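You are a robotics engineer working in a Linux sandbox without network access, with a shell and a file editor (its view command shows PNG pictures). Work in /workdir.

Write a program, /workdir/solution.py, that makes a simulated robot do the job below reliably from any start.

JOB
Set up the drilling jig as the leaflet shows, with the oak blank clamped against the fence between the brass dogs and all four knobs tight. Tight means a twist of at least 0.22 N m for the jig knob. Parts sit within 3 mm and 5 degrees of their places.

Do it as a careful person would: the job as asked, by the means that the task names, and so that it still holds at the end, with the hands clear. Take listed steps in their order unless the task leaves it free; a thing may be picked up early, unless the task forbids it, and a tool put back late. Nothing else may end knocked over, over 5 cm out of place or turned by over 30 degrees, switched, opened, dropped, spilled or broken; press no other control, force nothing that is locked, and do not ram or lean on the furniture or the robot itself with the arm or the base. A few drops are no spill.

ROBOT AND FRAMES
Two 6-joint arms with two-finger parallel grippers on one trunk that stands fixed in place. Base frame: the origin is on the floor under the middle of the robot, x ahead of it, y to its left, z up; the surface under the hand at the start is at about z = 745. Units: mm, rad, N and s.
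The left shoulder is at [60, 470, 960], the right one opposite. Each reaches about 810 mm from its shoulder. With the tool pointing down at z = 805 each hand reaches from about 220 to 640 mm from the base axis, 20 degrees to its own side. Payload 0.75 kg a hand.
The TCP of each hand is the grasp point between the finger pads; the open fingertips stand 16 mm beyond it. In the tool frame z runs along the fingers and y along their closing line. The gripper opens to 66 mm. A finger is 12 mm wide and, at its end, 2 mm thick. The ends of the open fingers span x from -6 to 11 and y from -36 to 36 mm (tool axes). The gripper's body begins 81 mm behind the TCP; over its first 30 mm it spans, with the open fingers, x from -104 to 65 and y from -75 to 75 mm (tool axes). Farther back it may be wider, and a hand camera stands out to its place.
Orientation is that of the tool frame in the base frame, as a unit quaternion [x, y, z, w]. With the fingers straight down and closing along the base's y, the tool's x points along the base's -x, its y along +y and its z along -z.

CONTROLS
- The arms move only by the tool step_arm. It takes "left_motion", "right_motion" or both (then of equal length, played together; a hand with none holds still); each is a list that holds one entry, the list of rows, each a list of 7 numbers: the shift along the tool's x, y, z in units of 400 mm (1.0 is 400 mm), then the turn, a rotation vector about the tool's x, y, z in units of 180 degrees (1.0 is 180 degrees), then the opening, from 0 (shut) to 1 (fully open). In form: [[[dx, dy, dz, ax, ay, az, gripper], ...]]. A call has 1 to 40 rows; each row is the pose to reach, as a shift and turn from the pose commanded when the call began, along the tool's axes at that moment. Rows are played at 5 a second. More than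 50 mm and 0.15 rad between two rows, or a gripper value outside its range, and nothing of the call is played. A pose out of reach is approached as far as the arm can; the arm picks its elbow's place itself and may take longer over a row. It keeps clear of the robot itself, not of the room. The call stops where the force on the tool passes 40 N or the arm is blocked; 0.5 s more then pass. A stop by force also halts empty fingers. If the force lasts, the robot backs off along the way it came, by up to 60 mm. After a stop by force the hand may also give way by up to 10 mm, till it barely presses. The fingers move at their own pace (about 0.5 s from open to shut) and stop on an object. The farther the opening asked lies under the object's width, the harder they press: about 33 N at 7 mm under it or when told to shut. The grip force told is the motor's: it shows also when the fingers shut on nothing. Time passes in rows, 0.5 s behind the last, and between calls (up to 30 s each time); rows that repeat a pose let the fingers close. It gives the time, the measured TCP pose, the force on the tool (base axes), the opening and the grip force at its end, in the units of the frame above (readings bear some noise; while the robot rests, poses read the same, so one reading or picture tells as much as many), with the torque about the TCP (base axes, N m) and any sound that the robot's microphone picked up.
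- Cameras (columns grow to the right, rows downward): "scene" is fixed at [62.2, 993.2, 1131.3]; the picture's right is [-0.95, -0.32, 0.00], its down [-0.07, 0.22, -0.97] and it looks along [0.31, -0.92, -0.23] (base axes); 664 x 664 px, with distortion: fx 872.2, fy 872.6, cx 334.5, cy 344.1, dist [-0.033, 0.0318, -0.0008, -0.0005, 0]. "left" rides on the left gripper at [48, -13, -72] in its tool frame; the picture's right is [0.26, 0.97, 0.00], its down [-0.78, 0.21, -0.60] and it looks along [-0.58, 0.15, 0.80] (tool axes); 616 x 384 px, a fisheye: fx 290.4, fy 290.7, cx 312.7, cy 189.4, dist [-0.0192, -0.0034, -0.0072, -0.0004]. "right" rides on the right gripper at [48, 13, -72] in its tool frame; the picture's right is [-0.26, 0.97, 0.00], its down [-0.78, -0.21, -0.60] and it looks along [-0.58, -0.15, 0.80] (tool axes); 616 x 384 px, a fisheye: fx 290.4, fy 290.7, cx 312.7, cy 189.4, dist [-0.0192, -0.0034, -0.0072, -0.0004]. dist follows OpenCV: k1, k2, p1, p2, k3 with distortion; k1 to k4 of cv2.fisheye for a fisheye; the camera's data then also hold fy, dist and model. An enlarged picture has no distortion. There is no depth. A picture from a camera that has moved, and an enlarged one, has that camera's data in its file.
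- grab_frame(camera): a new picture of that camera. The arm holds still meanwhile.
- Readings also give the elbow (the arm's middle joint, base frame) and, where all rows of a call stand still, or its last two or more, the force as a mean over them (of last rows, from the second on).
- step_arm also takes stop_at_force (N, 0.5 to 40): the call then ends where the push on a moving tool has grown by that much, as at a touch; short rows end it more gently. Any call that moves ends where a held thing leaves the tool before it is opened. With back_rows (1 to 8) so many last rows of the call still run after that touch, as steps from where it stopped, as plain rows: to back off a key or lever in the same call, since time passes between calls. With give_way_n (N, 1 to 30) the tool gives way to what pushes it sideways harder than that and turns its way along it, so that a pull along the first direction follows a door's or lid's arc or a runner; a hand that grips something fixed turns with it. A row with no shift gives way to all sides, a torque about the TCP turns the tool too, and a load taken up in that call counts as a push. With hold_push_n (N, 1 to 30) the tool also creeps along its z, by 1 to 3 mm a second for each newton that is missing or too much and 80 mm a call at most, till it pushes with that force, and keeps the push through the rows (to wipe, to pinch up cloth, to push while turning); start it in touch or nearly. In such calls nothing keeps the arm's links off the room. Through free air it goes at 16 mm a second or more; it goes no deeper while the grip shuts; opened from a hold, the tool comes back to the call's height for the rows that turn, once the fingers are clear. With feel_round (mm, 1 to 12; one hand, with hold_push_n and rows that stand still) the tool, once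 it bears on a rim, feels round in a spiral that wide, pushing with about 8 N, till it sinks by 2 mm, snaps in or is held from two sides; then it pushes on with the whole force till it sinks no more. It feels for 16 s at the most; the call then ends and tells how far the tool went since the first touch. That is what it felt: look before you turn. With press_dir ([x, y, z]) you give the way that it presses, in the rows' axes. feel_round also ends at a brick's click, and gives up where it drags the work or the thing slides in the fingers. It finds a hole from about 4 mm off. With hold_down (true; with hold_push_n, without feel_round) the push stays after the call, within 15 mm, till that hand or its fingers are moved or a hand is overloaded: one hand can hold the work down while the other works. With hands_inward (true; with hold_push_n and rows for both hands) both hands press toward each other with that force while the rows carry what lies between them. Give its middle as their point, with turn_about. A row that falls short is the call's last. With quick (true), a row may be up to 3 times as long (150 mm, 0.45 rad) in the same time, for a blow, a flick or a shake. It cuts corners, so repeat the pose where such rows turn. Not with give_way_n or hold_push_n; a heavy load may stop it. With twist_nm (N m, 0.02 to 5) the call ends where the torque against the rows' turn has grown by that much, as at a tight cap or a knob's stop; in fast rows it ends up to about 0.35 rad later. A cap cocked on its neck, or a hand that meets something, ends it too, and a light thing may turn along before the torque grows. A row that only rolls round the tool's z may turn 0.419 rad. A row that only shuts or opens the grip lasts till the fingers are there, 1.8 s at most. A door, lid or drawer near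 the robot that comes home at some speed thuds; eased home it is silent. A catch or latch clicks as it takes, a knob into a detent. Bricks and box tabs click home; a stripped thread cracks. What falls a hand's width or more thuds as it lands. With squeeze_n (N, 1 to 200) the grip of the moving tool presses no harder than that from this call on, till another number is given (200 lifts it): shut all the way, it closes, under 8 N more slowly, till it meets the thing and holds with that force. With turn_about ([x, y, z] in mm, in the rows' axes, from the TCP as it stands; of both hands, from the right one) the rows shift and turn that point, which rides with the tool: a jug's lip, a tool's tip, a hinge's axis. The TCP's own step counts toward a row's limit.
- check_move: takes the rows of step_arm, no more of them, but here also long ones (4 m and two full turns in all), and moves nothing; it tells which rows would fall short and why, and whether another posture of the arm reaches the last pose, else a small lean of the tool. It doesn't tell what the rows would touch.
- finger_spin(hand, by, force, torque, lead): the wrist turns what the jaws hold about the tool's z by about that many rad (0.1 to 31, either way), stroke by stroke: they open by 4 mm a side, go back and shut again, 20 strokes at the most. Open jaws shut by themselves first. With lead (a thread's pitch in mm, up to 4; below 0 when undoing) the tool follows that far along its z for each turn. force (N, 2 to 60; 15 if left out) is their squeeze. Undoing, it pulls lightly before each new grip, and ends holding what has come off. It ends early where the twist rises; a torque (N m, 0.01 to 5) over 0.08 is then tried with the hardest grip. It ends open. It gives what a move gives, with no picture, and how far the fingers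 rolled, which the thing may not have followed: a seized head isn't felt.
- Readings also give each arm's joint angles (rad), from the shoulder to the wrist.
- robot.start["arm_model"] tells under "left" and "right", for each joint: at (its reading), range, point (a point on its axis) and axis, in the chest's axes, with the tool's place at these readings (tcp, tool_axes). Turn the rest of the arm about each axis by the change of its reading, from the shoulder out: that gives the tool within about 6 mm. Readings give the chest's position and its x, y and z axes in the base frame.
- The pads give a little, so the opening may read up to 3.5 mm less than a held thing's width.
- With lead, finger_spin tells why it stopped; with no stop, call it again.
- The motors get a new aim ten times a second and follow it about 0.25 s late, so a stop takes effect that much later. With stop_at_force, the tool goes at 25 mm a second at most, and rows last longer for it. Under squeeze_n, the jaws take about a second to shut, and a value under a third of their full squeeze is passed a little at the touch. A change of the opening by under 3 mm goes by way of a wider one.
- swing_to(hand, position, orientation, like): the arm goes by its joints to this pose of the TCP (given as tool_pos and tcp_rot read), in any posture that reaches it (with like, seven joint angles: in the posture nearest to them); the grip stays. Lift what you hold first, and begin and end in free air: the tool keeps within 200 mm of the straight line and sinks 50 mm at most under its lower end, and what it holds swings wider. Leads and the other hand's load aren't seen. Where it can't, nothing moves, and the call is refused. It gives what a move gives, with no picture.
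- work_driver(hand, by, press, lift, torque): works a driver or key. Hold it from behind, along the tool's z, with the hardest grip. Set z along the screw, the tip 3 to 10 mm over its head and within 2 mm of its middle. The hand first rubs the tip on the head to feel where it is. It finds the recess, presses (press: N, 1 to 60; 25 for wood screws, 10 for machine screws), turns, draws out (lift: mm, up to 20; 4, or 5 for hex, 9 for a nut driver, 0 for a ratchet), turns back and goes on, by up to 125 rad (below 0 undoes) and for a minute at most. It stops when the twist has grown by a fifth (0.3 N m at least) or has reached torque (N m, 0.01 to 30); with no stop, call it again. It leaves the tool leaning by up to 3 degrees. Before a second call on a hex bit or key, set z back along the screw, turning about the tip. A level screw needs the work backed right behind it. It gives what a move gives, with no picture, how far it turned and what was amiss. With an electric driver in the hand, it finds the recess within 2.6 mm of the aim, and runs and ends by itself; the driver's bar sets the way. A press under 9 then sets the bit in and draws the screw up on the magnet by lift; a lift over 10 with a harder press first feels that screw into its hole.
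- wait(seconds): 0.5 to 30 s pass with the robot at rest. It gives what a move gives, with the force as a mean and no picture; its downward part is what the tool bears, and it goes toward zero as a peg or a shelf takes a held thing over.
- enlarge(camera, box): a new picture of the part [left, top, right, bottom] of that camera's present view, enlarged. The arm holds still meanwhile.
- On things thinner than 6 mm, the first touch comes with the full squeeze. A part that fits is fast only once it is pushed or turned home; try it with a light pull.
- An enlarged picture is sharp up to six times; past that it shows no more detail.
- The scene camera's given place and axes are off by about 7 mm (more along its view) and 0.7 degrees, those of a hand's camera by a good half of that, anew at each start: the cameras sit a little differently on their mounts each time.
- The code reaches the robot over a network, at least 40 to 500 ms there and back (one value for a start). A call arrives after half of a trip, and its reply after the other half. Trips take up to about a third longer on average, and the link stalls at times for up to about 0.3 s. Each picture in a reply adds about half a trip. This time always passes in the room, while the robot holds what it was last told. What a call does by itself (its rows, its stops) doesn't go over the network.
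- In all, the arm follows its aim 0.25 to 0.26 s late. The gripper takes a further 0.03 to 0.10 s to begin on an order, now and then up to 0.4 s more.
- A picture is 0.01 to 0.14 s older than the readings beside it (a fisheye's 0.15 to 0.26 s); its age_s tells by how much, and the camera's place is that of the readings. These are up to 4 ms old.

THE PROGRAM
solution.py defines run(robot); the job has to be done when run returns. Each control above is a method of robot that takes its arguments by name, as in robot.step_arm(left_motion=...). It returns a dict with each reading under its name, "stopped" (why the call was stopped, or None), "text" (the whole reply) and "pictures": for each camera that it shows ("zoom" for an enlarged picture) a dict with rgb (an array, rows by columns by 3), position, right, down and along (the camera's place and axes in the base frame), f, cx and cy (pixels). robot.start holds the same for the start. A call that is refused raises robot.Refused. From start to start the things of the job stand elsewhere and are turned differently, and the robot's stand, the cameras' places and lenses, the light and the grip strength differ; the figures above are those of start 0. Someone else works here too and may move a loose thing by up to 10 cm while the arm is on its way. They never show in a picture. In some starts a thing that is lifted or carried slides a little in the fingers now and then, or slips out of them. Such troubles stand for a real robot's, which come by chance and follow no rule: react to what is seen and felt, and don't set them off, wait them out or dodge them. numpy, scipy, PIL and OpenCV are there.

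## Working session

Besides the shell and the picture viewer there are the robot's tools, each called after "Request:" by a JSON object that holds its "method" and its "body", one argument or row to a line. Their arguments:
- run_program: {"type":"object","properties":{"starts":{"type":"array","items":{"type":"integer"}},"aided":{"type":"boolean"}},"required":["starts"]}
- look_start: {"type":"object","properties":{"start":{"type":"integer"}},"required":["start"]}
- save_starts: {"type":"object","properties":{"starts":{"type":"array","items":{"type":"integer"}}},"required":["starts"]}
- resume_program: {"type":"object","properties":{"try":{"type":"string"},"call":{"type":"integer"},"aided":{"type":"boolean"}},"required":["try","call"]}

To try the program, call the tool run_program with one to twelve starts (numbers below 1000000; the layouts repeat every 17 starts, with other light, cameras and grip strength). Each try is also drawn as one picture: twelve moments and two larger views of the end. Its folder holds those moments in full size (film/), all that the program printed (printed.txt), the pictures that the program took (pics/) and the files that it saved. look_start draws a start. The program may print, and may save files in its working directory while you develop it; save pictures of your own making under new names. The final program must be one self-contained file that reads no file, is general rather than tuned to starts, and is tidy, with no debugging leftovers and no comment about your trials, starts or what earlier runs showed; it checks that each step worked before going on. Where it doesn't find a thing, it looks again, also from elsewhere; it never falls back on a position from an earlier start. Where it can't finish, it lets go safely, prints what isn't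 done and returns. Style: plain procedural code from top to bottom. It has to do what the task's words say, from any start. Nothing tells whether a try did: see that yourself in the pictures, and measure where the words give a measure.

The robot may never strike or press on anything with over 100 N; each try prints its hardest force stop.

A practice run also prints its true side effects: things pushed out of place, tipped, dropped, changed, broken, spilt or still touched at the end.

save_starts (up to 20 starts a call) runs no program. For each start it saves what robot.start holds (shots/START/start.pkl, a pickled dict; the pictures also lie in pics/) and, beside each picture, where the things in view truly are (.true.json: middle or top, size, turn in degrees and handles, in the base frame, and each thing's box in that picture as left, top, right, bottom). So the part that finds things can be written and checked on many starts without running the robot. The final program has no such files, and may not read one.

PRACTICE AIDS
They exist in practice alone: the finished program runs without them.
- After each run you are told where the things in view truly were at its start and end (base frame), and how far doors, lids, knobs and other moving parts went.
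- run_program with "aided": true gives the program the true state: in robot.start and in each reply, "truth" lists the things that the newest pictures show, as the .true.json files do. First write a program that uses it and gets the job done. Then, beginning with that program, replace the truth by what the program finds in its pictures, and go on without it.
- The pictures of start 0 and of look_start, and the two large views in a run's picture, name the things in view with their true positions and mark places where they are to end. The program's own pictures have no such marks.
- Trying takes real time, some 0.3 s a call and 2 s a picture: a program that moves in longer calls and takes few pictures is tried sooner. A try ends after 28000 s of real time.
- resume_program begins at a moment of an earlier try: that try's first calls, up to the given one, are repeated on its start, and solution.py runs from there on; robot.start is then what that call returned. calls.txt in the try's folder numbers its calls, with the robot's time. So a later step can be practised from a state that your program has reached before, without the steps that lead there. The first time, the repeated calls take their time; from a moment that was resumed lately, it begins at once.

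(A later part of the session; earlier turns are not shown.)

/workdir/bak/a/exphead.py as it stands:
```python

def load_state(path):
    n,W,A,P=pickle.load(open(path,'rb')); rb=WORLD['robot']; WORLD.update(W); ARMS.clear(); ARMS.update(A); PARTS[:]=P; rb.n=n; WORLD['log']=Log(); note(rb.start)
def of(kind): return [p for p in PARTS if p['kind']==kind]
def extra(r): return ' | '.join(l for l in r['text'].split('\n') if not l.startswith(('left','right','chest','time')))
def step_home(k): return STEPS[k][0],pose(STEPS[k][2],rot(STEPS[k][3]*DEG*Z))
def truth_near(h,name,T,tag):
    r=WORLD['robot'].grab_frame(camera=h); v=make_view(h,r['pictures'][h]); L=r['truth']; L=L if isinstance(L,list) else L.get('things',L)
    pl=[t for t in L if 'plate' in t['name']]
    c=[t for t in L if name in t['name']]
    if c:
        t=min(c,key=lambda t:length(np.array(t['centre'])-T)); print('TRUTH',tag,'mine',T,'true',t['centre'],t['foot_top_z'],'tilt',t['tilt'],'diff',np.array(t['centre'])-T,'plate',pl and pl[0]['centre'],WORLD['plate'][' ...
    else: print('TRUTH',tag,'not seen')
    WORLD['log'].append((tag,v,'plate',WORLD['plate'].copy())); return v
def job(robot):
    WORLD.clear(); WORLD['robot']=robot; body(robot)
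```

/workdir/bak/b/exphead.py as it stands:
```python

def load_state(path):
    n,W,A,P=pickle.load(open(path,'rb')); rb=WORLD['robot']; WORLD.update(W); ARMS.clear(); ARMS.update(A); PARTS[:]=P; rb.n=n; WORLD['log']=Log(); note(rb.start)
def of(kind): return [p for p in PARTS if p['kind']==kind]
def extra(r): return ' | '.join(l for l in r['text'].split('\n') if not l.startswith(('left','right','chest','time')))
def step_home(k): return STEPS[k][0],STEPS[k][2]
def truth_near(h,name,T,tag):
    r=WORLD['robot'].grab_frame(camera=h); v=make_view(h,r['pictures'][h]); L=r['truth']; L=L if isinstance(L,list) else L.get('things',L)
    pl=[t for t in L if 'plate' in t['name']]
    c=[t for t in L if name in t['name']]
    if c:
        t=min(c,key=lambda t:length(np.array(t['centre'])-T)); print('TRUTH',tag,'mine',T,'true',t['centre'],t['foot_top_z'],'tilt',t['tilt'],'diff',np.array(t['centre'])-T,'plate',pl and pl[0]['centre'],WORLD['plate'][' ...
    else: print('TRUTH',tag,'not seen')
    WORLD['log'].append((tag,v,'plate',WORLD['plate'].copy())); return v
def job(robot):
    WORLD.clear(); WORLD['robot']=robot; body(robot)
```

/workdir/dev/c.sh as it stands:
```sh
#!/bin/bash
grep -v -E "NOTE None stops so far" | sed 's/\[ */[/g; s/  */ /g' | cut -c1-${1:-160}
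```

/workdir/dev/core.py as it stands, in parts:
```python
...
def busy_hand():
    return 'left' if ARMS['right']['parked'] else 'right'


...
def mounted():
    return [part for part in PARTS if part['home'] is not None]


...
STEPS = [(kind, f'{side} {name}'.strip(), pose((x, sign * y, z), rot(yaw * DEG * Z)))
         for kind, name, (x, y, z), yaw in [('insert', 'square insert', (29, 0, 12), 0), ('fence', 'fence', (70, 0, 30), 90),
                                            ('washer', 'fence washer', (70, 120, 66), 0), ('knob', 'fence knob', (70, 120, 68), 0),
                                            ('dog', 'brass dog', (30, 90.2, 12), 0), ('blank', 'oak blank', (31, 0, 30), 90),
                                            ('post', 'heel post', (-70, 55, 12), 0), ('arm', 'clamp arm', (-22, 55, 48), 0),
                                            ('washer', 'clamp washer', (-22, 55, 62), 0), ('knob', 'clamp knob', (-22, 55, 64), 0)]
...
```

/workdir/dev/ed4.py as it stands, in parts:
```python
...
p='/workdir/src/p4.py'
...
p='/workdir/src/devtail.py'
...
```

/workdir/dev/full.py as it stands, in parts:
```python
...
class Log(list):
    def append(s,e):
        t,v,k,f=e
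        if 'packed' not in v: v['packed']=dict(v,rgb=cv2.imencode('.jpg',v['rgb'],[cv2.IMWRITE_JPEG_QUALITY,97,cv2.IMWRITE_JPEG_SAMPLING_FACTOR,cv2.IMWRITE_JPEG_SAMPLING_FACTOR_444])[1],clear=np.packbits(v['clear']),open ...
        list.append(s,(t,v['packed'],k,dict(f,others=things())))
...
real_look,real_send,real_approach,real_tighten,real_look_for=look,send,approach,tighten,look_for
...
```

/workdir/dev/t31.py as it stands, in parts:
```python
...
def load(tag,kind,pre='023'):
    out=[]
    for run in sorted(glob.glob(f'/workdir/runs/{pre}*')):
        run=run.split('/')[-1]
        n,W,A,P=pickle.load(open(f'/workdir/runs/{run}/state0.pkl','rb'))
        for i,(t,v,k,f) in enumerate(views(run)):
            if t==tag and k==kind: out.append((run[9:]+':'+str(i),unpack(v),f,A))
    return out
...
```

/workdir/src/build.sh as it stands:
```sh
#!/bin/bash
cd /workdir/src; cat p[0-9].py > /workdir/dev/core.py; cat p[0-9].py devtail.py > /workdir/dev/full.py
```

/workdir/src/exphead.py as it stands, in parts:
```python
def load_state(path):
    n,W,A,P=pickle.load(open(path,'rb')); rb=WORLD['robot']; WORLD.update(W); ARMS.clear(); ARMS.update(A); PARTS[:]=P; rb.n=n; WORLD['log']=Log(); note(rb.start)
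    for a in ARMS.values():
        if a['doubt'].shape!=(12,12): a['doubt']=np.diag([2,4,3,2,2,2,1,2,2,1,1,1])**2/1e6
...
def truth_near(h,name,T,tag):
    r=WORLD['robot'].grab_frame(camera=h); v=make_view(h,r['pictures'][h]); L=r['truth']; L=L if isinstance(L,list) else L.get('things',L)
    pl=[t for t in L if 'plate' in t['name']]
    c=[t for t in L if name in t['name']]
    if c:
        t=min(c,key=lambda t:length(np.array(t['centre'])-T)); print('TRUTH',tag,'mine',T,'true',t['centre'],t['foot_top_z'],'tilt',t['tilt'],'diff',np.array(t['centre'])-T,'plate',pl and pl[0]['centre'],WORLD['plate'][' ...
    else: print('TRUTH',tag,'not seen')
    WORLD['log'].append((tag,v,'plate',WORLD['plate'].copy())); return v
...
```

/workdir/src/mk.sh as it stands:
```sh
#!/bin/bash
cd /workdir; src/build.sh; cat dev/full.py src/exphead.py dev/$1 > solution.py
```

View /workdir/v/a.png

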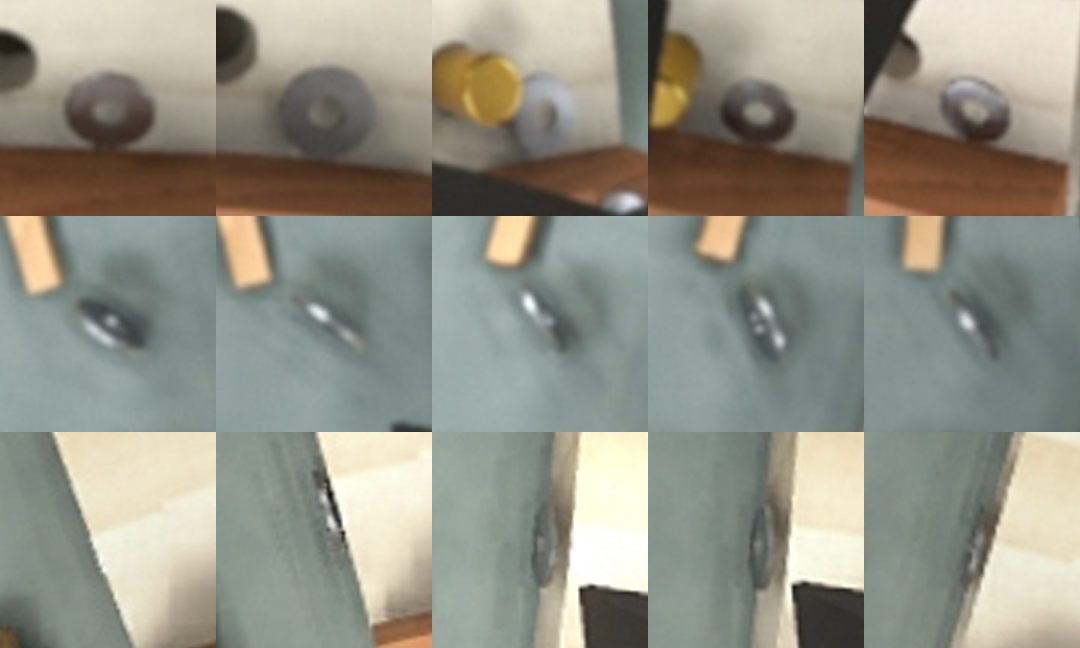

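```bash
cd /workdir/runs; f() { grep -v -E "found .* score 0.[0-4]|  plate|  sink|  miss|  grip|stirred|regrip" | sed 's/aim.*landed//; s/call.*//' | ../dev/c.sh ${1:-100}; }; echo --38; awk '/^== knob/{n++} n>=1&&n<=2' 027_start38/out.txt | f | head -16; echo --39; grep -n -E "^== knob" 027_start39/out.txt | cut -c1-60;  awk '/^== knob \[-22.  55/{p=1} /^== knob \[-22. -55/{p=0} p' 027_start39/out.txt | f | tail -8; echo --41; grep -B14 "STEP FAILED 16" 027_start41/out.txt | f;  echo --43; grep -B12 "STEP FAILED 16" 027_start43/out.txt | f
```

```text
--38
== knob [70. 120. 68.] left cost 3.5 
pick knob left tilt 30 [367.9 208.6 755.9] [0.2 0.3 -0.8] match 1.00 seen 0.90 fill 0.75
 dab 0 [-0.6 -0. -4.8 0.2 0.1 -0.1] F 4.7
 turned [-1.6 0.2 -10.9 0.4 0.2 -39.7] [-9.9, 6.5, -0.8]
 pulled [0. -0.7 -3.6 0.3 -0.6 -39.7] [8.5, -7.9, -0.9]
 dab 0 [-0.6 -0.8 -4.1 -0.6 0.5 -0.3] F 1.4
 turned [-2.5 -0.7 -9.7 -0.6 0.5 -40.3] [-11.0, 7.9, 1.5]
 pulled [-2.4 -0.4 -8.2 -0.4 0.3 -40.4] [9.4, -6.7, -2.4]
 home [-0.5 -0.4 -8.7 -0. -0.5 38.2] match 1.00 good 88 fill 0.76
== knob [70. -120. 68.] right cost 0.9 
pick knob right tilt 8 [369.5 -351.9 755.3] [0.4 0.3 0.1] match 0.91 seen 1.00 fill 0.72
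DROPPED knob [563. -228.7 843.3] in plate [39.8 -157.5 87.3]
 found knob [528.7 -257. 755.6] tilt 1 score 0.87
LOOKED knob True last [563. -228.7 876.9] 
--39
99:== knob [ 70. 120.  68.] left cost 2.2  call 224 366.5
109:== knob [  70. -120.   68.] right cost 0.1  call 253 414
115:== knob [  70. -120.   68.] right cost 0.1  call 269 440
271:== knob [-22.  55.  64.] left cost 1.3  call 616 1022.1
277:== knob [-22.  55.  64.] left cost 2.0  call 635 1051.4
291:== knob [-22. -55.  64.] right cost 0.4  call 674 1129.7
 dab 0 [-1.1 -0.2 -5.1 0.2 0. -0.1] F -0.1
 turned [-2.1 0.8 -10.7 0.2 0.2 -39.9] [-7.3, 7.9, -0.3]
 pulled [-1.7 1. -8.7 0.3 0.1 -40. ] [6.3, -8.4, -2.2]
 home [0.7 -0.1 -8.2 -0.2 -0.5 20.2] match 1.00 good 88 fill 0.75
nudge knob 3.6821967287492745 [array([0.4, -0.9, 0. ]), np.float64(787.9725736993469), 20]
 pushed right tilt 0 by 20.0 [5.1 -10. -2.9] [3.3, 4.7, 1.9]
 found knob [494.2 -281.5 756. ] tilt 0 score 0.94
LOOKED knob True last [480.3 -235.1 809.5] 
--41
 set down [279.1 -52.4 756. ] [-0. -1.3 -1. -0.1 0.1 0. ]
== knob [-22. 55. 64.] right cost 0.2 
pick knob right tilt 1 [279.1 -53.7 756. ] [0.5 0.3 -0.8] match 0.95 seen 1.00 fill 0.79
 dab 0 [0.7 1.5 -0.5 0.1 0.1 0.3] F 6.7
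 turned [-0.5 0.2 -4.4 -0.6 0.5 -39.6] [-0.6, 0.5, 5.0]
 pulled [-0.6 0.2 -4.3 -0.6 0.6 -39.7] [3.4, 3.2, -4.8]
 home [-0.5 -0.4 -0.5 -0.2 0.3 -9.9] match 0.96 good 92 fill 0.78
nudge knob inf [array([-1. , -0.3, 0. ]), np.float64(758.4824844226432), 20]
STEP FAILED 16 knob GaveUp('it is not to be seen, or no hand can take it to its place')
--43
LOOKED knob True last [396.9 -513.9 863.3] 
== knob [-22. 55. 64.] right cost 0.4 
pick knob right tilt 8 [358.2 -542.5 755.7] [0. -0.3 -0.7] match 0.91 seen 1.00 fill 0.17
 dab 0 [-0.5 0.6 -4.3 -0.3 0. 0. ] F 4.9
 turned [-0.2 0.7 -4.7 -0.2 0.1 -39.9] [-7.3, -6.5, 6.4]
 pulled [-0.5 0.7 -4.7 -0.2 0. -40. ] [4.8, 5.0, -2.8]
 home [-0.3 0. -1.1 -0.4 0.1 -10.3] match 0.94 good 92 fill 0.77
nudge knob inf []
STEP FAILED 16 knob GaveUp('it is not to be seen, or no hand can take it to its place')
```

```bash
cd /workdir/runs; grep -h -B1 "^  pulled" 02*/out.txt | grep -v "^--" | sed 's/\[/ /g' | awk '/turned/{t=$4; tx=$2; ty=$3} /pulled/{printf "%.0f/%.0f ", t, $4}'; echo; cd ../dev; python -c "
import pickle; print(pickle.load(open('/workdir/runs/027_start38/state5.pkl','rb'))[0])"; cat > e4.py <<'EOF'
def body(rb):
    load_state('/workdir/runs/027_start38/state5.pkl'); rb.limit=rb.n+70
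    part=[p for p in mounted() if p['kind']=='knob'][0]
    try: print('TIGHT',real_tighten(part,STEPS[4][2]))
    except Budget: print('budget')
    rb.limit=9999; h=busy_hand()
    truth_near(h,'knob',part['pose'][:3,3],'end')
EOF
../src/mk.sh e4.py
```

```text
-3/-3 -1/-1 -2/-2 -6/-5 -2/-2 -0/-0 -1/-1 -2/-2 -4/-4 -4/-4 -4/-4 -5/-4 -4/-4 -4/-4 -2/11 -4/4 -2/6 -4/-4 -4/-4 -4/-4 -4/-4 -4/-4 -5/-4 -5/-5 -4/-3 -4/-4 -10/-10 -4/-4 -4/-4 -4/-3 -4/-4 -4/-4 -4/-3 -5/-5 -4/-4 -4/-4 -3/-3 -4/-3 -4/-4 -4/-4 -4/-4 -4/-4 -4/-4 -5/-5 -4/-4 -4/-4 -4/-4 -5/-4 -4/-4 -5/-5 -5/-5 -5/-5 -4/-0 -4/-4 -4/-4 -11/-4 -10/-8 -5/-4 -5/-5 -5/-4 -4/-4 -4/-4 -11/-9 -4/-4 -4/-4 -5/-4 -5/-5 -5/-5 -4/-4 -5/-5 -4/-4 -4/-3 -5/-5 -4/-4 -5/-5 -5/-5 -3/-3 -4/-5 -5/-5 -4/-4 -4/-4 -4/-4 -5/-4 -5/-4 
347
```

```bash
cd /workdir/runs; for f in 02[0-4]*/out.txt; do awk -v f=$f '{gsub(/\[/," ")} /^  turned/&&$4<-8{print f; p=14} p>0{print; p--}' $f; done | grep -v "  plate" | ../dev/c.sh 120
```

```text
024_start21/out.txt
 turned 8.7 10. -10.5 0.7 0. -38.7] -7.7, 9.0, -0.8]
 pulled 8.3 10.5 -10. 0.8 0.2 -38.9] -1.6, 0.9, -3.1]
 home 0.1 -1.1 -2.9 1.3 -0.8 10. ] match 0.27 good 23 fill 0.43
 home -0.2 0. -2.6 -2.2 0.1 11.2] match 0.37 good 40 fill 0.46
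 home -0.2 -0.5 -1.7 0.9 0.3 3.2] match 0.32 good 35 fill 0.32
 home -0. -0.2 4.7 0.1 -0.6 -17.7] match 0.30 good 34 fill 0.20
 found knob 601. 61. 823.1] tilt 9 score 0.71
== knob 70. 120. 68.] left cost 4.5 call 228 385.4
pick knob left tilt 43 601. 61. 823.1] 0.4 -0.2 0.1] match 0.92 seen 0.93 fill 0.40
 miss 0.8 0.2 1.7] 0. -0.6 1.7] width 34.3
```

Request:
{"method": "resume_program", "body": {
  "try": "027_start38",
  "call": 347,
  "aided": true
}}

```text
start 38: the program ran to its end; ended at 725 s after 17 calls; force stops 0; side effects: none; picture: runs/028_start38/film.png
truly, at the start (base frame, mm): drilling jig plate middle [520.0, -70.0, 796.0], turned -90.0 degrees; square insert middle [484.0, 150.0, 765.0], turned 22.0 degrees; cherry fence middle [370.0, -70.0, 774.0], turned -90.0 degrees; oak blank middle [585.0, -350.0, 765.0], turned -90.0 degrees; brass dog middle [585.0, 140.0, 776.0], turned -90.0 degrees; blue heel post middle [429.0, 264.0, 778.0], turned -99.0 degrees; red clamp arm middle [660.0, -403.0, 757.0], turned 9.0 degrees; brass dog middle [585.0, 200.0, 776.0], turned -90.0 degrees; blue heel post middle [287.0, 40.0, 767.0], turned -150.0 degrees; red clamp arm middle [412.0, -494.0, 752.0], turned -81.0 degrees; wide washer middle [408.0, 140.0, 765.0], turned -90.0 degrees; wide washer middle [408.0, -280.0, 765.0], turned -90.0 degrees; wide washer middle [352.0, 140.0, 765.0], turned -90.0 degrees; wide washer middle [352.0, -280.0, 765.0], turned -90.0 degrees; jig knob middle [365.0, 210.0, 767.0], turned -90.0 degrees; jig knob middle [365.0, -350.0, 767.0], turned -90.0 degrees
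truly, at the end (base frame, mm): drilling jig plate middle [520.0, -70.0, 796.0], turned -90.0 degrees; square insert middle [550.0, -69.0, 777.0], turned 90.0 degrees; cherry fence middle [591.0, -70.0, 804.0], turned -90.0 degrees; oak blank middle [585.0, -350.0, 765.0], turned -90.0 degrees; brass dog middle [585.0, 140.0, 776.0], turned -90.0 degrees; blue heel post middle [429.0, 264.0, 778.0], turned -99.0 degrees; red clamp arm middle [661.0, -403.0, 757.0], turned 8.0 degrees; brass dog middle [585.0, 200.0, 776.0], turned -90.0 degrees; blue heel post middle [287.0, 40.0, 767.0], turned -150.0 degrees; red clamp arm middle [412.0, -494.0, 752.0], turned -81.0 degrees; wide washer middle [591.0, 50.0, 823.0], turned 57.0 degrees; wide washer middle [408.0, -280.0, 765.0], turned -90.0 degrees; wide washer middle [352.0, 140.0, 765.0], turned -90.0 degrees; wide washer middle [590.0, -190.0, 823.0], turned -84.0 degrees; jig knob middle [591.0, 50.0, 840.0], turned 36.0 degrees; jig knob middle [365.0, -350.0, 767.0], turned -90.0 degrees
TRUTH end mine [593.8  49.  823.8] true [591.0, 50.0, 840.0] [829.0, 852.0] tilt 0 diff [-2.8  1.  16.2] plate [520.0, -70.0, 796.0] [523.8 -71.  756. ] tool [428.7 -39.6 918.4]
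fails [] calls 364 real 43
```

```bash
cd /workdir/runs; ls -d 02[78]* | tail -3; cat 028_start38/out.txt | ../dev/c.sh 150
```

```text
027_start44
027_start45
028_start38
tighten left tilt 45 window 90 call 347
 plate [0.4 0.4 0. -0. 0. -0. ] match 0.91 good 31 [0.7 0.4 0.5]
 home [-0.8 -0.4 1. -0.2 -0.4 -0.3] match 0.78 good 89 fill 0.93
 stroke 10 of 10 [1. -0.9 7. ] w 34.9 tq -0.14 F [-8.3, 5.9, 4.1]
 stroke 10 of 10 [0.9 -1.1 6.9] w 34.9 tq -0.04 F [-9.5, 5.6, 3.8]
 stroke 10 of 10 [0.2 -1.1 7. ] w 34.9 tq -0.10 F [-11.0, 7.2, 4.9]
 stroke 4 of 4 [0.4 -1. 6.9] w 34.9 tq 0.26 F [-11.4, 6.5, 3.8]
 plate [-0.3 -0.1 0.1 -0. 0. -0. ] match 0.84 good 196 [0.1 0.1 0.1]
 home [-0.5 -0.1 3. 1.3 4.1 -30.6] match 0.49 good 49 fill 0.93
 above -0.2 None turned 1.0 free -2.4 
 overview [0.2 -0.2 0. 0. 0.1 0.2] match 0.93 good 226
 fence [0.3 0.3 -0. 0. 0. -0. ] match 0.96
TIGHT False
TRUTH end mine [593.8 49. 823.8] true [591.0, 50.0, 840.0] [829.0, 852.0] tilt 0 diff [-2.8 1. 16.2] plate [520.0, -70.0, 796.0] [523.8 -71. 756. ] to
fails [] calls 364 real 43
```

```bash
cd /workdir/runs; awk '/^== knob/{n++} n==1' 027_start38/out.txt | ../dev/c.sh 140 | head -14; awk 'NR>=271&&NR<=286' 027_start39/out.txt | ../dev/c.sh 140; cat > ../dev/t47.py <<'EOF'
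import glob,re
import numpy as np
rows=[]
for f in sorted(glob.glob('/workdir/runs/02[3-7]_*/out.txt')):
    L=open(f).read().split('\n'); 
    for i,l in enumerate(L):
        if l.startswith('pick knob'): hand=l.split()[2]; tilt=l.split()[4]
        if l.startswith('  turned'):
            z=[float(x) for x in re.findall(r'-?\d+\.?\d*',l)]; p=[float(x) for x in re.findall(r'-?\d+\.?\d*',L[i+1])]
            rows.append((hand,int(tilt),z[2],p[2],np.hypot(*z[:2])))
for hand in ('left','right'):
    print(hand,' '.join('%d:%.0f/%.0f'%r[1:4] for r in sorted(rows) if r[0]==hand))
EOF
python ../dev/t47.py
```

```text
== knob [70. 120. 68.] left cost 3.5 call 307 589.8
pick knob left tilt 30 [367.9 208.6 755.9] [0.2 0.3 -0.8] match 1.00 seen 0.90 fill 0.75
 miss [-0.6 1.7 -0.1] [-0.4 1.6 0.1] width 34.6
 grip [-0.2 0.1 -0.4 0.6 0.1 0.3] match 1.00 good 75
 plate [-0.6 0.2 0.8 -0. -0. -0.2] match 0.80 good 218 [0.1 0.1 0.1]
 dab 0 aim [0. 0. 0.] poised [-0. 0.1 0.2 -0. -0. ] landed [-0.6 -0. -4.8 0.2 0.1 -0.1] F 4.7
 turned [-1.6 0.2 -10.9 0.4 0.2 -39.7] [-9.9, 6.5, -0.8]
 pulled [0. -0.7 -3.6 0.3 -0.6 -39.7] [8.5, -7.9, -0.9]
 grip [2.6 -0.4 -2.8 1.8 3.1 1.2] match 1.00 good 74
 plate [-0.3 0.1 0.5 -0.1 0.1 0.2] match 0.96 good 242 [0.1 0.1 0.1]
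 dab 0 aim [0. 0. 0.] poised [0.1 -0.2 -0.7 0.4 -0.1] landed [-0.6 -0.8 -4.1 -0.6 0.5 -0.3] F 1.4
 turned [-2.5 -0.7 -9.7 -0.6 0.5 -40.3] [-11.0, 7.9, 1.5]
 pulled [-2.4 -0.4 -8.2 -0.4 0.3 -40.4] [9.4, -6.7, -2.4]
 plate [0.5 -0.3 0.5 -0.1 0. -0.2] match 0.95 good 261 [0.1 0.1 0.1]
== knob [-22. 55. 64.] left cost 1.3 call 616 1022.1
pick knob left tilt 15 [339.3 280. 756. ] [0.3 0.2 -0.5] match 0.92 seen 0.98 fill 0.83
 miss [0.1 -0.2 -0.3] [0.9 0.8 -0.2] width 34.7
DROPPED knob [400.4 202.1 801.3] in plate [-74.1 273.8 45.3]
 found knob [358.2 263.3 756. ] tilt 0 score 0.95
LOOKED knob True last [400.8 201.7 837.8] calls 4 9s truth [([492.0, -279.0, 767.0], 0)]
== knob [-22. 55. 64.] left cost 2.0 call 635 1051.4
pick knob left tilt 20 [358.2 263.3 756. ] [-0.1 0.2 -0.9] match 1.00 seen 1.00 fill 0.73
 miss [-1.2 1.3 -1.7] [-1.2 1.6 -1.7] width 34.4
 grip [-0.7 0.4 -0. 0.7 0. 0.3] match 0.96 good 72
 plate [0.2 -0.6 0.3 -0. -0.1 -0. ] match 0.96 good 88 [0.1 0.2 0.2]
 dab 0 aim [0. 0. 0.] poised [0. 0.3 0.1 -0.2 -0. ] landed [-1.1 -0.2 -5.1 0.2 0. -0.1] F -0.1
 turned [-2.1 0.8 -10.7 0.2 0.2 -39.9] [-7.3, 7.9, -0.3]
 pulled [-1.7 1. -8.7 0.3 0.1 -40. ] [6.3, -8.4, -2.2]
 plate [-0.2 0.2 0. 0.1 -0. -0. ] match 0.99 good 98 [0.1 0.2 0.3]
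 home [0.7 -0.1 -8.2 -0.2 -0.5 20.2] match 1.00 good 88 fill 0.75
left 8:-4/-4 20:-11/-9 22:-4/-4 22:-4/-4 30:-11/-4 30:-10/-8 30:-5/-5 30:-4/4 30:-4/-4 30:-2/11 30:-2/6 31:-10/-10 43:-4/-4
right 0:-5/-5 0:-5/-4 0:-5/-4 0:-4/-4 0:-4/-5 0:-4/-4 0:-4/40 0:-4/-4 0:-4/-4 0:-4/-4 0:-4/-4 1:-5/-5 1:-5/-5 1:-5/-5 1:-5/-5 1:-5/-4 1:-4/-4 1:-4/-4 1:-4/-4 1:-4/-4 1:-4/40 1:-4/-4 1:-4/-4 2:-5/-5 2:-5/-4 2:-4/-4 8:-5/-5 8:-5/-5 8:-5/-4 8:-5/-4 8:-4/-4 8:-4/-4 8:-4/-3 9:-5/-4 9:-4/-4 9:-4/-4 10:-5/-5 10:-5/-4 10:-5/-5 10:-5/-5 15:-4/-4 15:-4/-4 15:-4/-4 20:-4/-0 21:-5/-5 21:-4/-4 22:-4/-4 22:-4/-4 22:-4/-4 22:-4/-4 22:-4/-4 22:-4/-4 22:-4/-3 30:-5/-5 30:-4/-4 30:-4/-4 30:-4/-4 30:-4/40 36:-3/40 36:-3/-3 37:-4/-4 37:-4/-3 45:-3/-3
```

```bash
cd /workdir; ls; wc -l src/*.py; cat src/p1*.py
```

```text
bak
dev
pics
runs
shots
solution.py
src
start0
v
    80 src/devtail.py
    18 src/exphead.py
   241 src/p1.py
   359 src/p2.py
   252 src/p3.py
   216 src/p4.py
   201 src/p5.py
   443 src/p6.py
   217 src/p7.py
   232 src/p8.py
  2259 total
"""Sets up the drilling jig. Lengths are in mm and angles in rad unless a name says degrees.

The hand cameras find the plate, which also serves as the target on which both arms are
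calibrated. Each part is then found, grasped, measured in the hand, put in and checked.
"""
from itertools import product

import cv2
import numpy as np
from scipy.spatial.transform import Rotation

X, Y, Z = np.eye(3)
DEG = np.pi / 180
TABLE, MAT = 745.0, 756.0

SHOULDER = {'left': np.array([60.0, 470.0, 959.9]), 'right': np.array([60.0, -470.0, 959.9])}
SIGN = {'left': np.array([-1.0, 1, 1, -1, 1, -1]), 'right': np.ones(6)}
UPPER, BEND, FORE, HAND = 305.86, 0.1957, 300.1, 199.7
JOINTS = [0, 1, 3, 4, 5, 6]
LOW = np.array([-3.05, -1.81, 0.50, -3.05, 0.15, -3.05]) + 0.03
HIGH = np.array([3.05, 1.22, 3.10, 3.05, 2.19, 3.05]) - 0.03
LENS = np.array([48.5, 0.0, -73.0])
FULL_OPENING = 66.0

WORLD = {}
ARMS = {}
PARTS = []


class GaveUp(Exception):
    """The job cannot go on."""


# ---------------------------------------------------------------- geometry

def rot(w):
    return cv2.Rodrigues(np.asarray(w, float))[0]


def turn_of(R):
    return Rotation.from_matrix(R).as_rotvec()


def pose(p=(0, 0, 0), R=None):
    T = np.eye(4)
    T[:3, 3] = p
    if R is not None:
        T[:3, :3] = R
    return T


def spin(angle, axis=Z):
    return pose(R=rot(angle * axis))


def inv(T):
    return pose(-T[:3, :3].T @ T[:3, 3], T[:3, :3].T)


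def apply(T, points):
    return np.asarray(points, float) @ T[:3, :3].T + T[:3, 3]


def twist(d):
    return pose(d[:3], rot(d[3:]))


def gap(A, B):
    """Shift and turn that take pose A to pose B, in base axes."""
    return np.r_[B[:3, 3] - A[:3, 3], turn_of(B[:3, :3] @ A[:3, :3].T)]


def shifted(T, d):
    return pose(d) @ T


def heading(T):
    return np.arctan2(T[1, 0], T[0, 0])


def length(v):
    return float(np.linalg.norm(v))


def wrap(angle, period=2 * np.pi):
    return (angle + period / 2) % period - period / 2


def hand_pose(p, yaw=0.0, tilt=0.0, roll=0.0):
    """The camera looks towards yaw; with tilt the fingers lean that way too."""
    return pose(p, rot(yaw * Z) @ rot((np.pi - tilt) * Y) @ rot(roll * X))


# ---------------------------------------------------------------- arm model

def chain(h, q, jacobian=False):
    base = rot(q[0] * Z)
    fore = base @ rot((q[1] + q[2]) * Y)
    rolled = fore @ rot(q[3] * Z)
    R = rolled @ rot(q[4] * Y) @ rot(q[5] * Z)
    elbow = SHOULDER[h] + UPPER * base @ rot((q[1] + BEND) * Y)[:, 2]
    wrist = elbow + FORE * fore[:, 2]
    T = pose(wrist + HAND * R[:, 2], R)
    if not jacobian:
        return T
    axes = np.array([Z, base[:, 1], base[:, 1], fore[:, 2], rolled[:, 1], R[:, 2]])
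    points = np.array([SHOULDER[h], SHOULDER[h], elbow, wrist, wrist, wrist])
    return T, np.vstack([np.cross(axes, T[:3, 3] - points).T, axes.T])


def about(point, d):
    return pose(point) @ twist(d) @ pose(-point)


def set_errors(h, errors):
    """Errors of an arm: six joint offsets, the place of its base and the mount of its camera."""
    ARMS[h].update(errors=errors, base=about(SHOULDER[h], errors[6:12]), mount=about(LENS, errors[12:]))


def true_pose(h, q=None):
    arm = ARMS[h]
    return arm['base'] @ chain(h, (arm['q'] if q is None else q) + arm['errors'][:6])


def joints_for(h, T, slack=0.0):
    """Joint readings at which the tool truly is at T, or None where the arm does not reach."""
    arm = ARMS[h]
    T = inv(arm['base']) @ T
    w = T[:3, 3] - HAND * T[:3, 2] - SHOULDER[h]
    cosine = (w @ w - UPPER ** 2 - FORE ** 2) / (2 * UPPER * FORE)
    if abs(cosine) >= 1:
        return None
    fold = np.arccos(cosine)
    swing = np.arctan2(w[1], w[0])
    pitch = np.arctan2(np.hypot(w[0], w[1]), w[2]) - np.arctan2(FORE * np.sin(fold), UPPER + FORE * cosine)
    M = (rot(swing * Z) @ rot((pitch + fold) * Y)).T @ T[:3, :3]
    q = np.array([swing, pitch - BEND, fold + BEND, np.arctan2(M[1, 2], M[0, 2]),
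                  np.arccos(np.clip(M[2, 2], -1, 1)), np.arctan2(M[2, 1], -M[2, 0])]) - arm['errors'][:6]
    return q if np.all(q > LOW + slack) and np.all(q < HIGH - slack) else None


# ---------------------------------------------------------------- motion

def note(reply):
    """Keep the readings; the tool's finer position sharpens the rounded joint angles."""
    weight = np.r_[[25.0] * 3, [1200.0] * 3]
    for h, arm in ARMS.items():
        q = np.array(reply[h + '_joint angles'])[JOINTS] * SIGN[h]
        read = pose(reply[h + '_tool_pos'], Rotation.from_quat(reply[h + '_tcp_rot']).as_matrix())
        T, J = chain(h, q, True)
        J = J * weight[:, None]
        arm['q'] = q + np.linalg.solve(J.T @ J + np.eye(6) / 0.0006 ** 2, J.T @ (gap(T, read) * weight))
        arm['width'] = reply[h + '_gripper_width']
    return reply


def begin(robot):
    WORLD.clear()
    PARTS.clear()
    WORLD['robot'] = robot
    for h in SHOULDER:
        ARMS[h] = dict(command=np.array(robot.start['arm_model'][h]['at'])[JOINTS] * SIGN[h],
                       opening=FULL_OPENING, held=None, parked=False, adrift=False, sightings=[],
                       lag=np.array([[0, -15, -8, 0, 0, 0], [4, 12, 5, 2, 2, 3]]).T / 1000.0,
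                       doubt=np.diag([3, 8, 5, 2, 2, 2, 2, 4, 3, 1, 1, 2]) ** 2 / 1e6)
        set_errors(h, np.zeros(18))
    note(robot.start)


def send(h, commands, openings=None, **options):
    """Play joint commands, one a row; steps too long for a row are divided."""
    arm = ARMS[h]
    openings = np.broadcast_to(arm['opening'] if openings is None else openings, len(commands))
    steps, last, before = [], arm['command'], chain(h, arm['command'])
    for q, opening in zip(commands, openings):
        after = chain(h, q)
        d = gap(before, after)
        rolls_only = np.abs(q - last)[:5].max() < 1e-9
        count = int(max(length(d[:3]) / 44, length(d[3:]) / (0.4 if rolls_only else 0.14))) + 1
        steps += [(last + (q - last) * (k + 1) / count, opening) for k in range(count)]
        last, before = q, after
    for first in range(0, len(steps), 40):
        origin, rows = inv(chain(h, arm['command'])), []
        for q, opening in steps[first:first + 40]:
            D = origin @ chain(h, q)
            rows.append(np.r_[D[:3, 3] / 400, turn_of(D[:3, :3]) / np.pi, opening / FULL_OPENING].tolist())
        reply = note(WORLD['robot'].step_arm(**{h + '_motion': [rows]}, **options))
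        arm.update(command=q, opening=float(opening))
        if reply['stopped']:
            resync(h, arm['q'] + arm['lag'][:, 0])
            break
    return reply


def learn_lag(h, way, travelled):
    """Track each joint's sag and its friction band from how far it stays behind its command.
    Near full reach the arm's own aim is slack along the reach, which tells nothing of either."""
    arm, moved, loaded = ARMS[h], np.flatnonzero(way), np.array([0, 1, 1, 0, 0, 0])
    slack = np.array([0, -0.5, 1, 0, -0.5, 0]) * 0.004 / np.sin((arm['q'][2] - BEND) / 2)
    noise = (np.eye(6) * 0.003 ** 2 + np.outer(slack, slack))[np.ix_(moved, moved)]
    doubt = arm['doubt'] + np.diag(np.r_[0.0002 + (0.0006 + 0.003 * loaded) * travelled, 0.0001 + 0.0007 * loaded * travelled] ** 2)
    H, state = np.hstack([np.eye(6), np.diag(way)])[moved], arm['lag'].T.ravel()
    gain = doubt @ H.T @ np.linalg.inv(H @ doubt @ H.T + noise)
    state = state + gain @ ((arm['command'] - arm['q'])[moved] - H @ state)
    arm.update(lag=np.c_[state[:6], np.clip(state[6:], 0.0015, 0.03)], doubt=doubt - gain @ H @ doubt)


def lead(h, start, targets, pace):
    """Commands that take the joints through the targets, each leading by its friction band."""
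    commands, way = [], np.zeros(6)
    for q in targets:
        way = np.where(np.abs(q - start) > 0.0005, np.sign(q - start), 0)
        d = gap(chain(h, start), chain(h, q))
        count = int(max(length(d[:3]), length(d[3:]) * 260, np.abs(q - start).max() * 130) / pace) + 1
        ahead = ARMS[h]['lag'][:, 0] + way * ARMS[h]['lag'][:, 1]
        commands += [start + (q - start) * (k + 1) / count + ahead for k in range(count)]
        start = q
    return commands, way


def drive(h, targets, pace=35.0, opening=None, free=True, rest=1):
    """Move through joint targets at about pace mm a row. Free: nothing is touched on the way."""
    start = ARMS[h]['q']
    commands, way = lead(h, start, targets, pace)
    reply = send(h, commands + commands[-1:] * rest, opening)
    if free and not reply['stopped']:
        moved = ARMS[h]['q'] - (targets[-2] if len(targets) > 1 else start)
        learn_lag(h, way * (way * moved > 0.0004), min(1.0, length(ARMS[h]['q'] - start)))
    return reply


def resync(h, q):
    """Go to joint angles by an absolute order, after which the commanded pose is known exactly."""
    T, robot = chain(h, q), WORLD['robot']
    ARMS[h].update(command=q, adrift=False)
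    try:
        note(robot.swing_to(hand=h, position=T[:3, 3].tolist(), like=np.insert(q * SIGN[h], 2, 0).tolist(),
                            orientation=Rotation.from_matrix(T[:3, :3]).as_quat().tolist()))
    except robot.Refused as refusal:
        print('  refused', refusal)  # dev
        ARMS[h]['adrift'] = True
```

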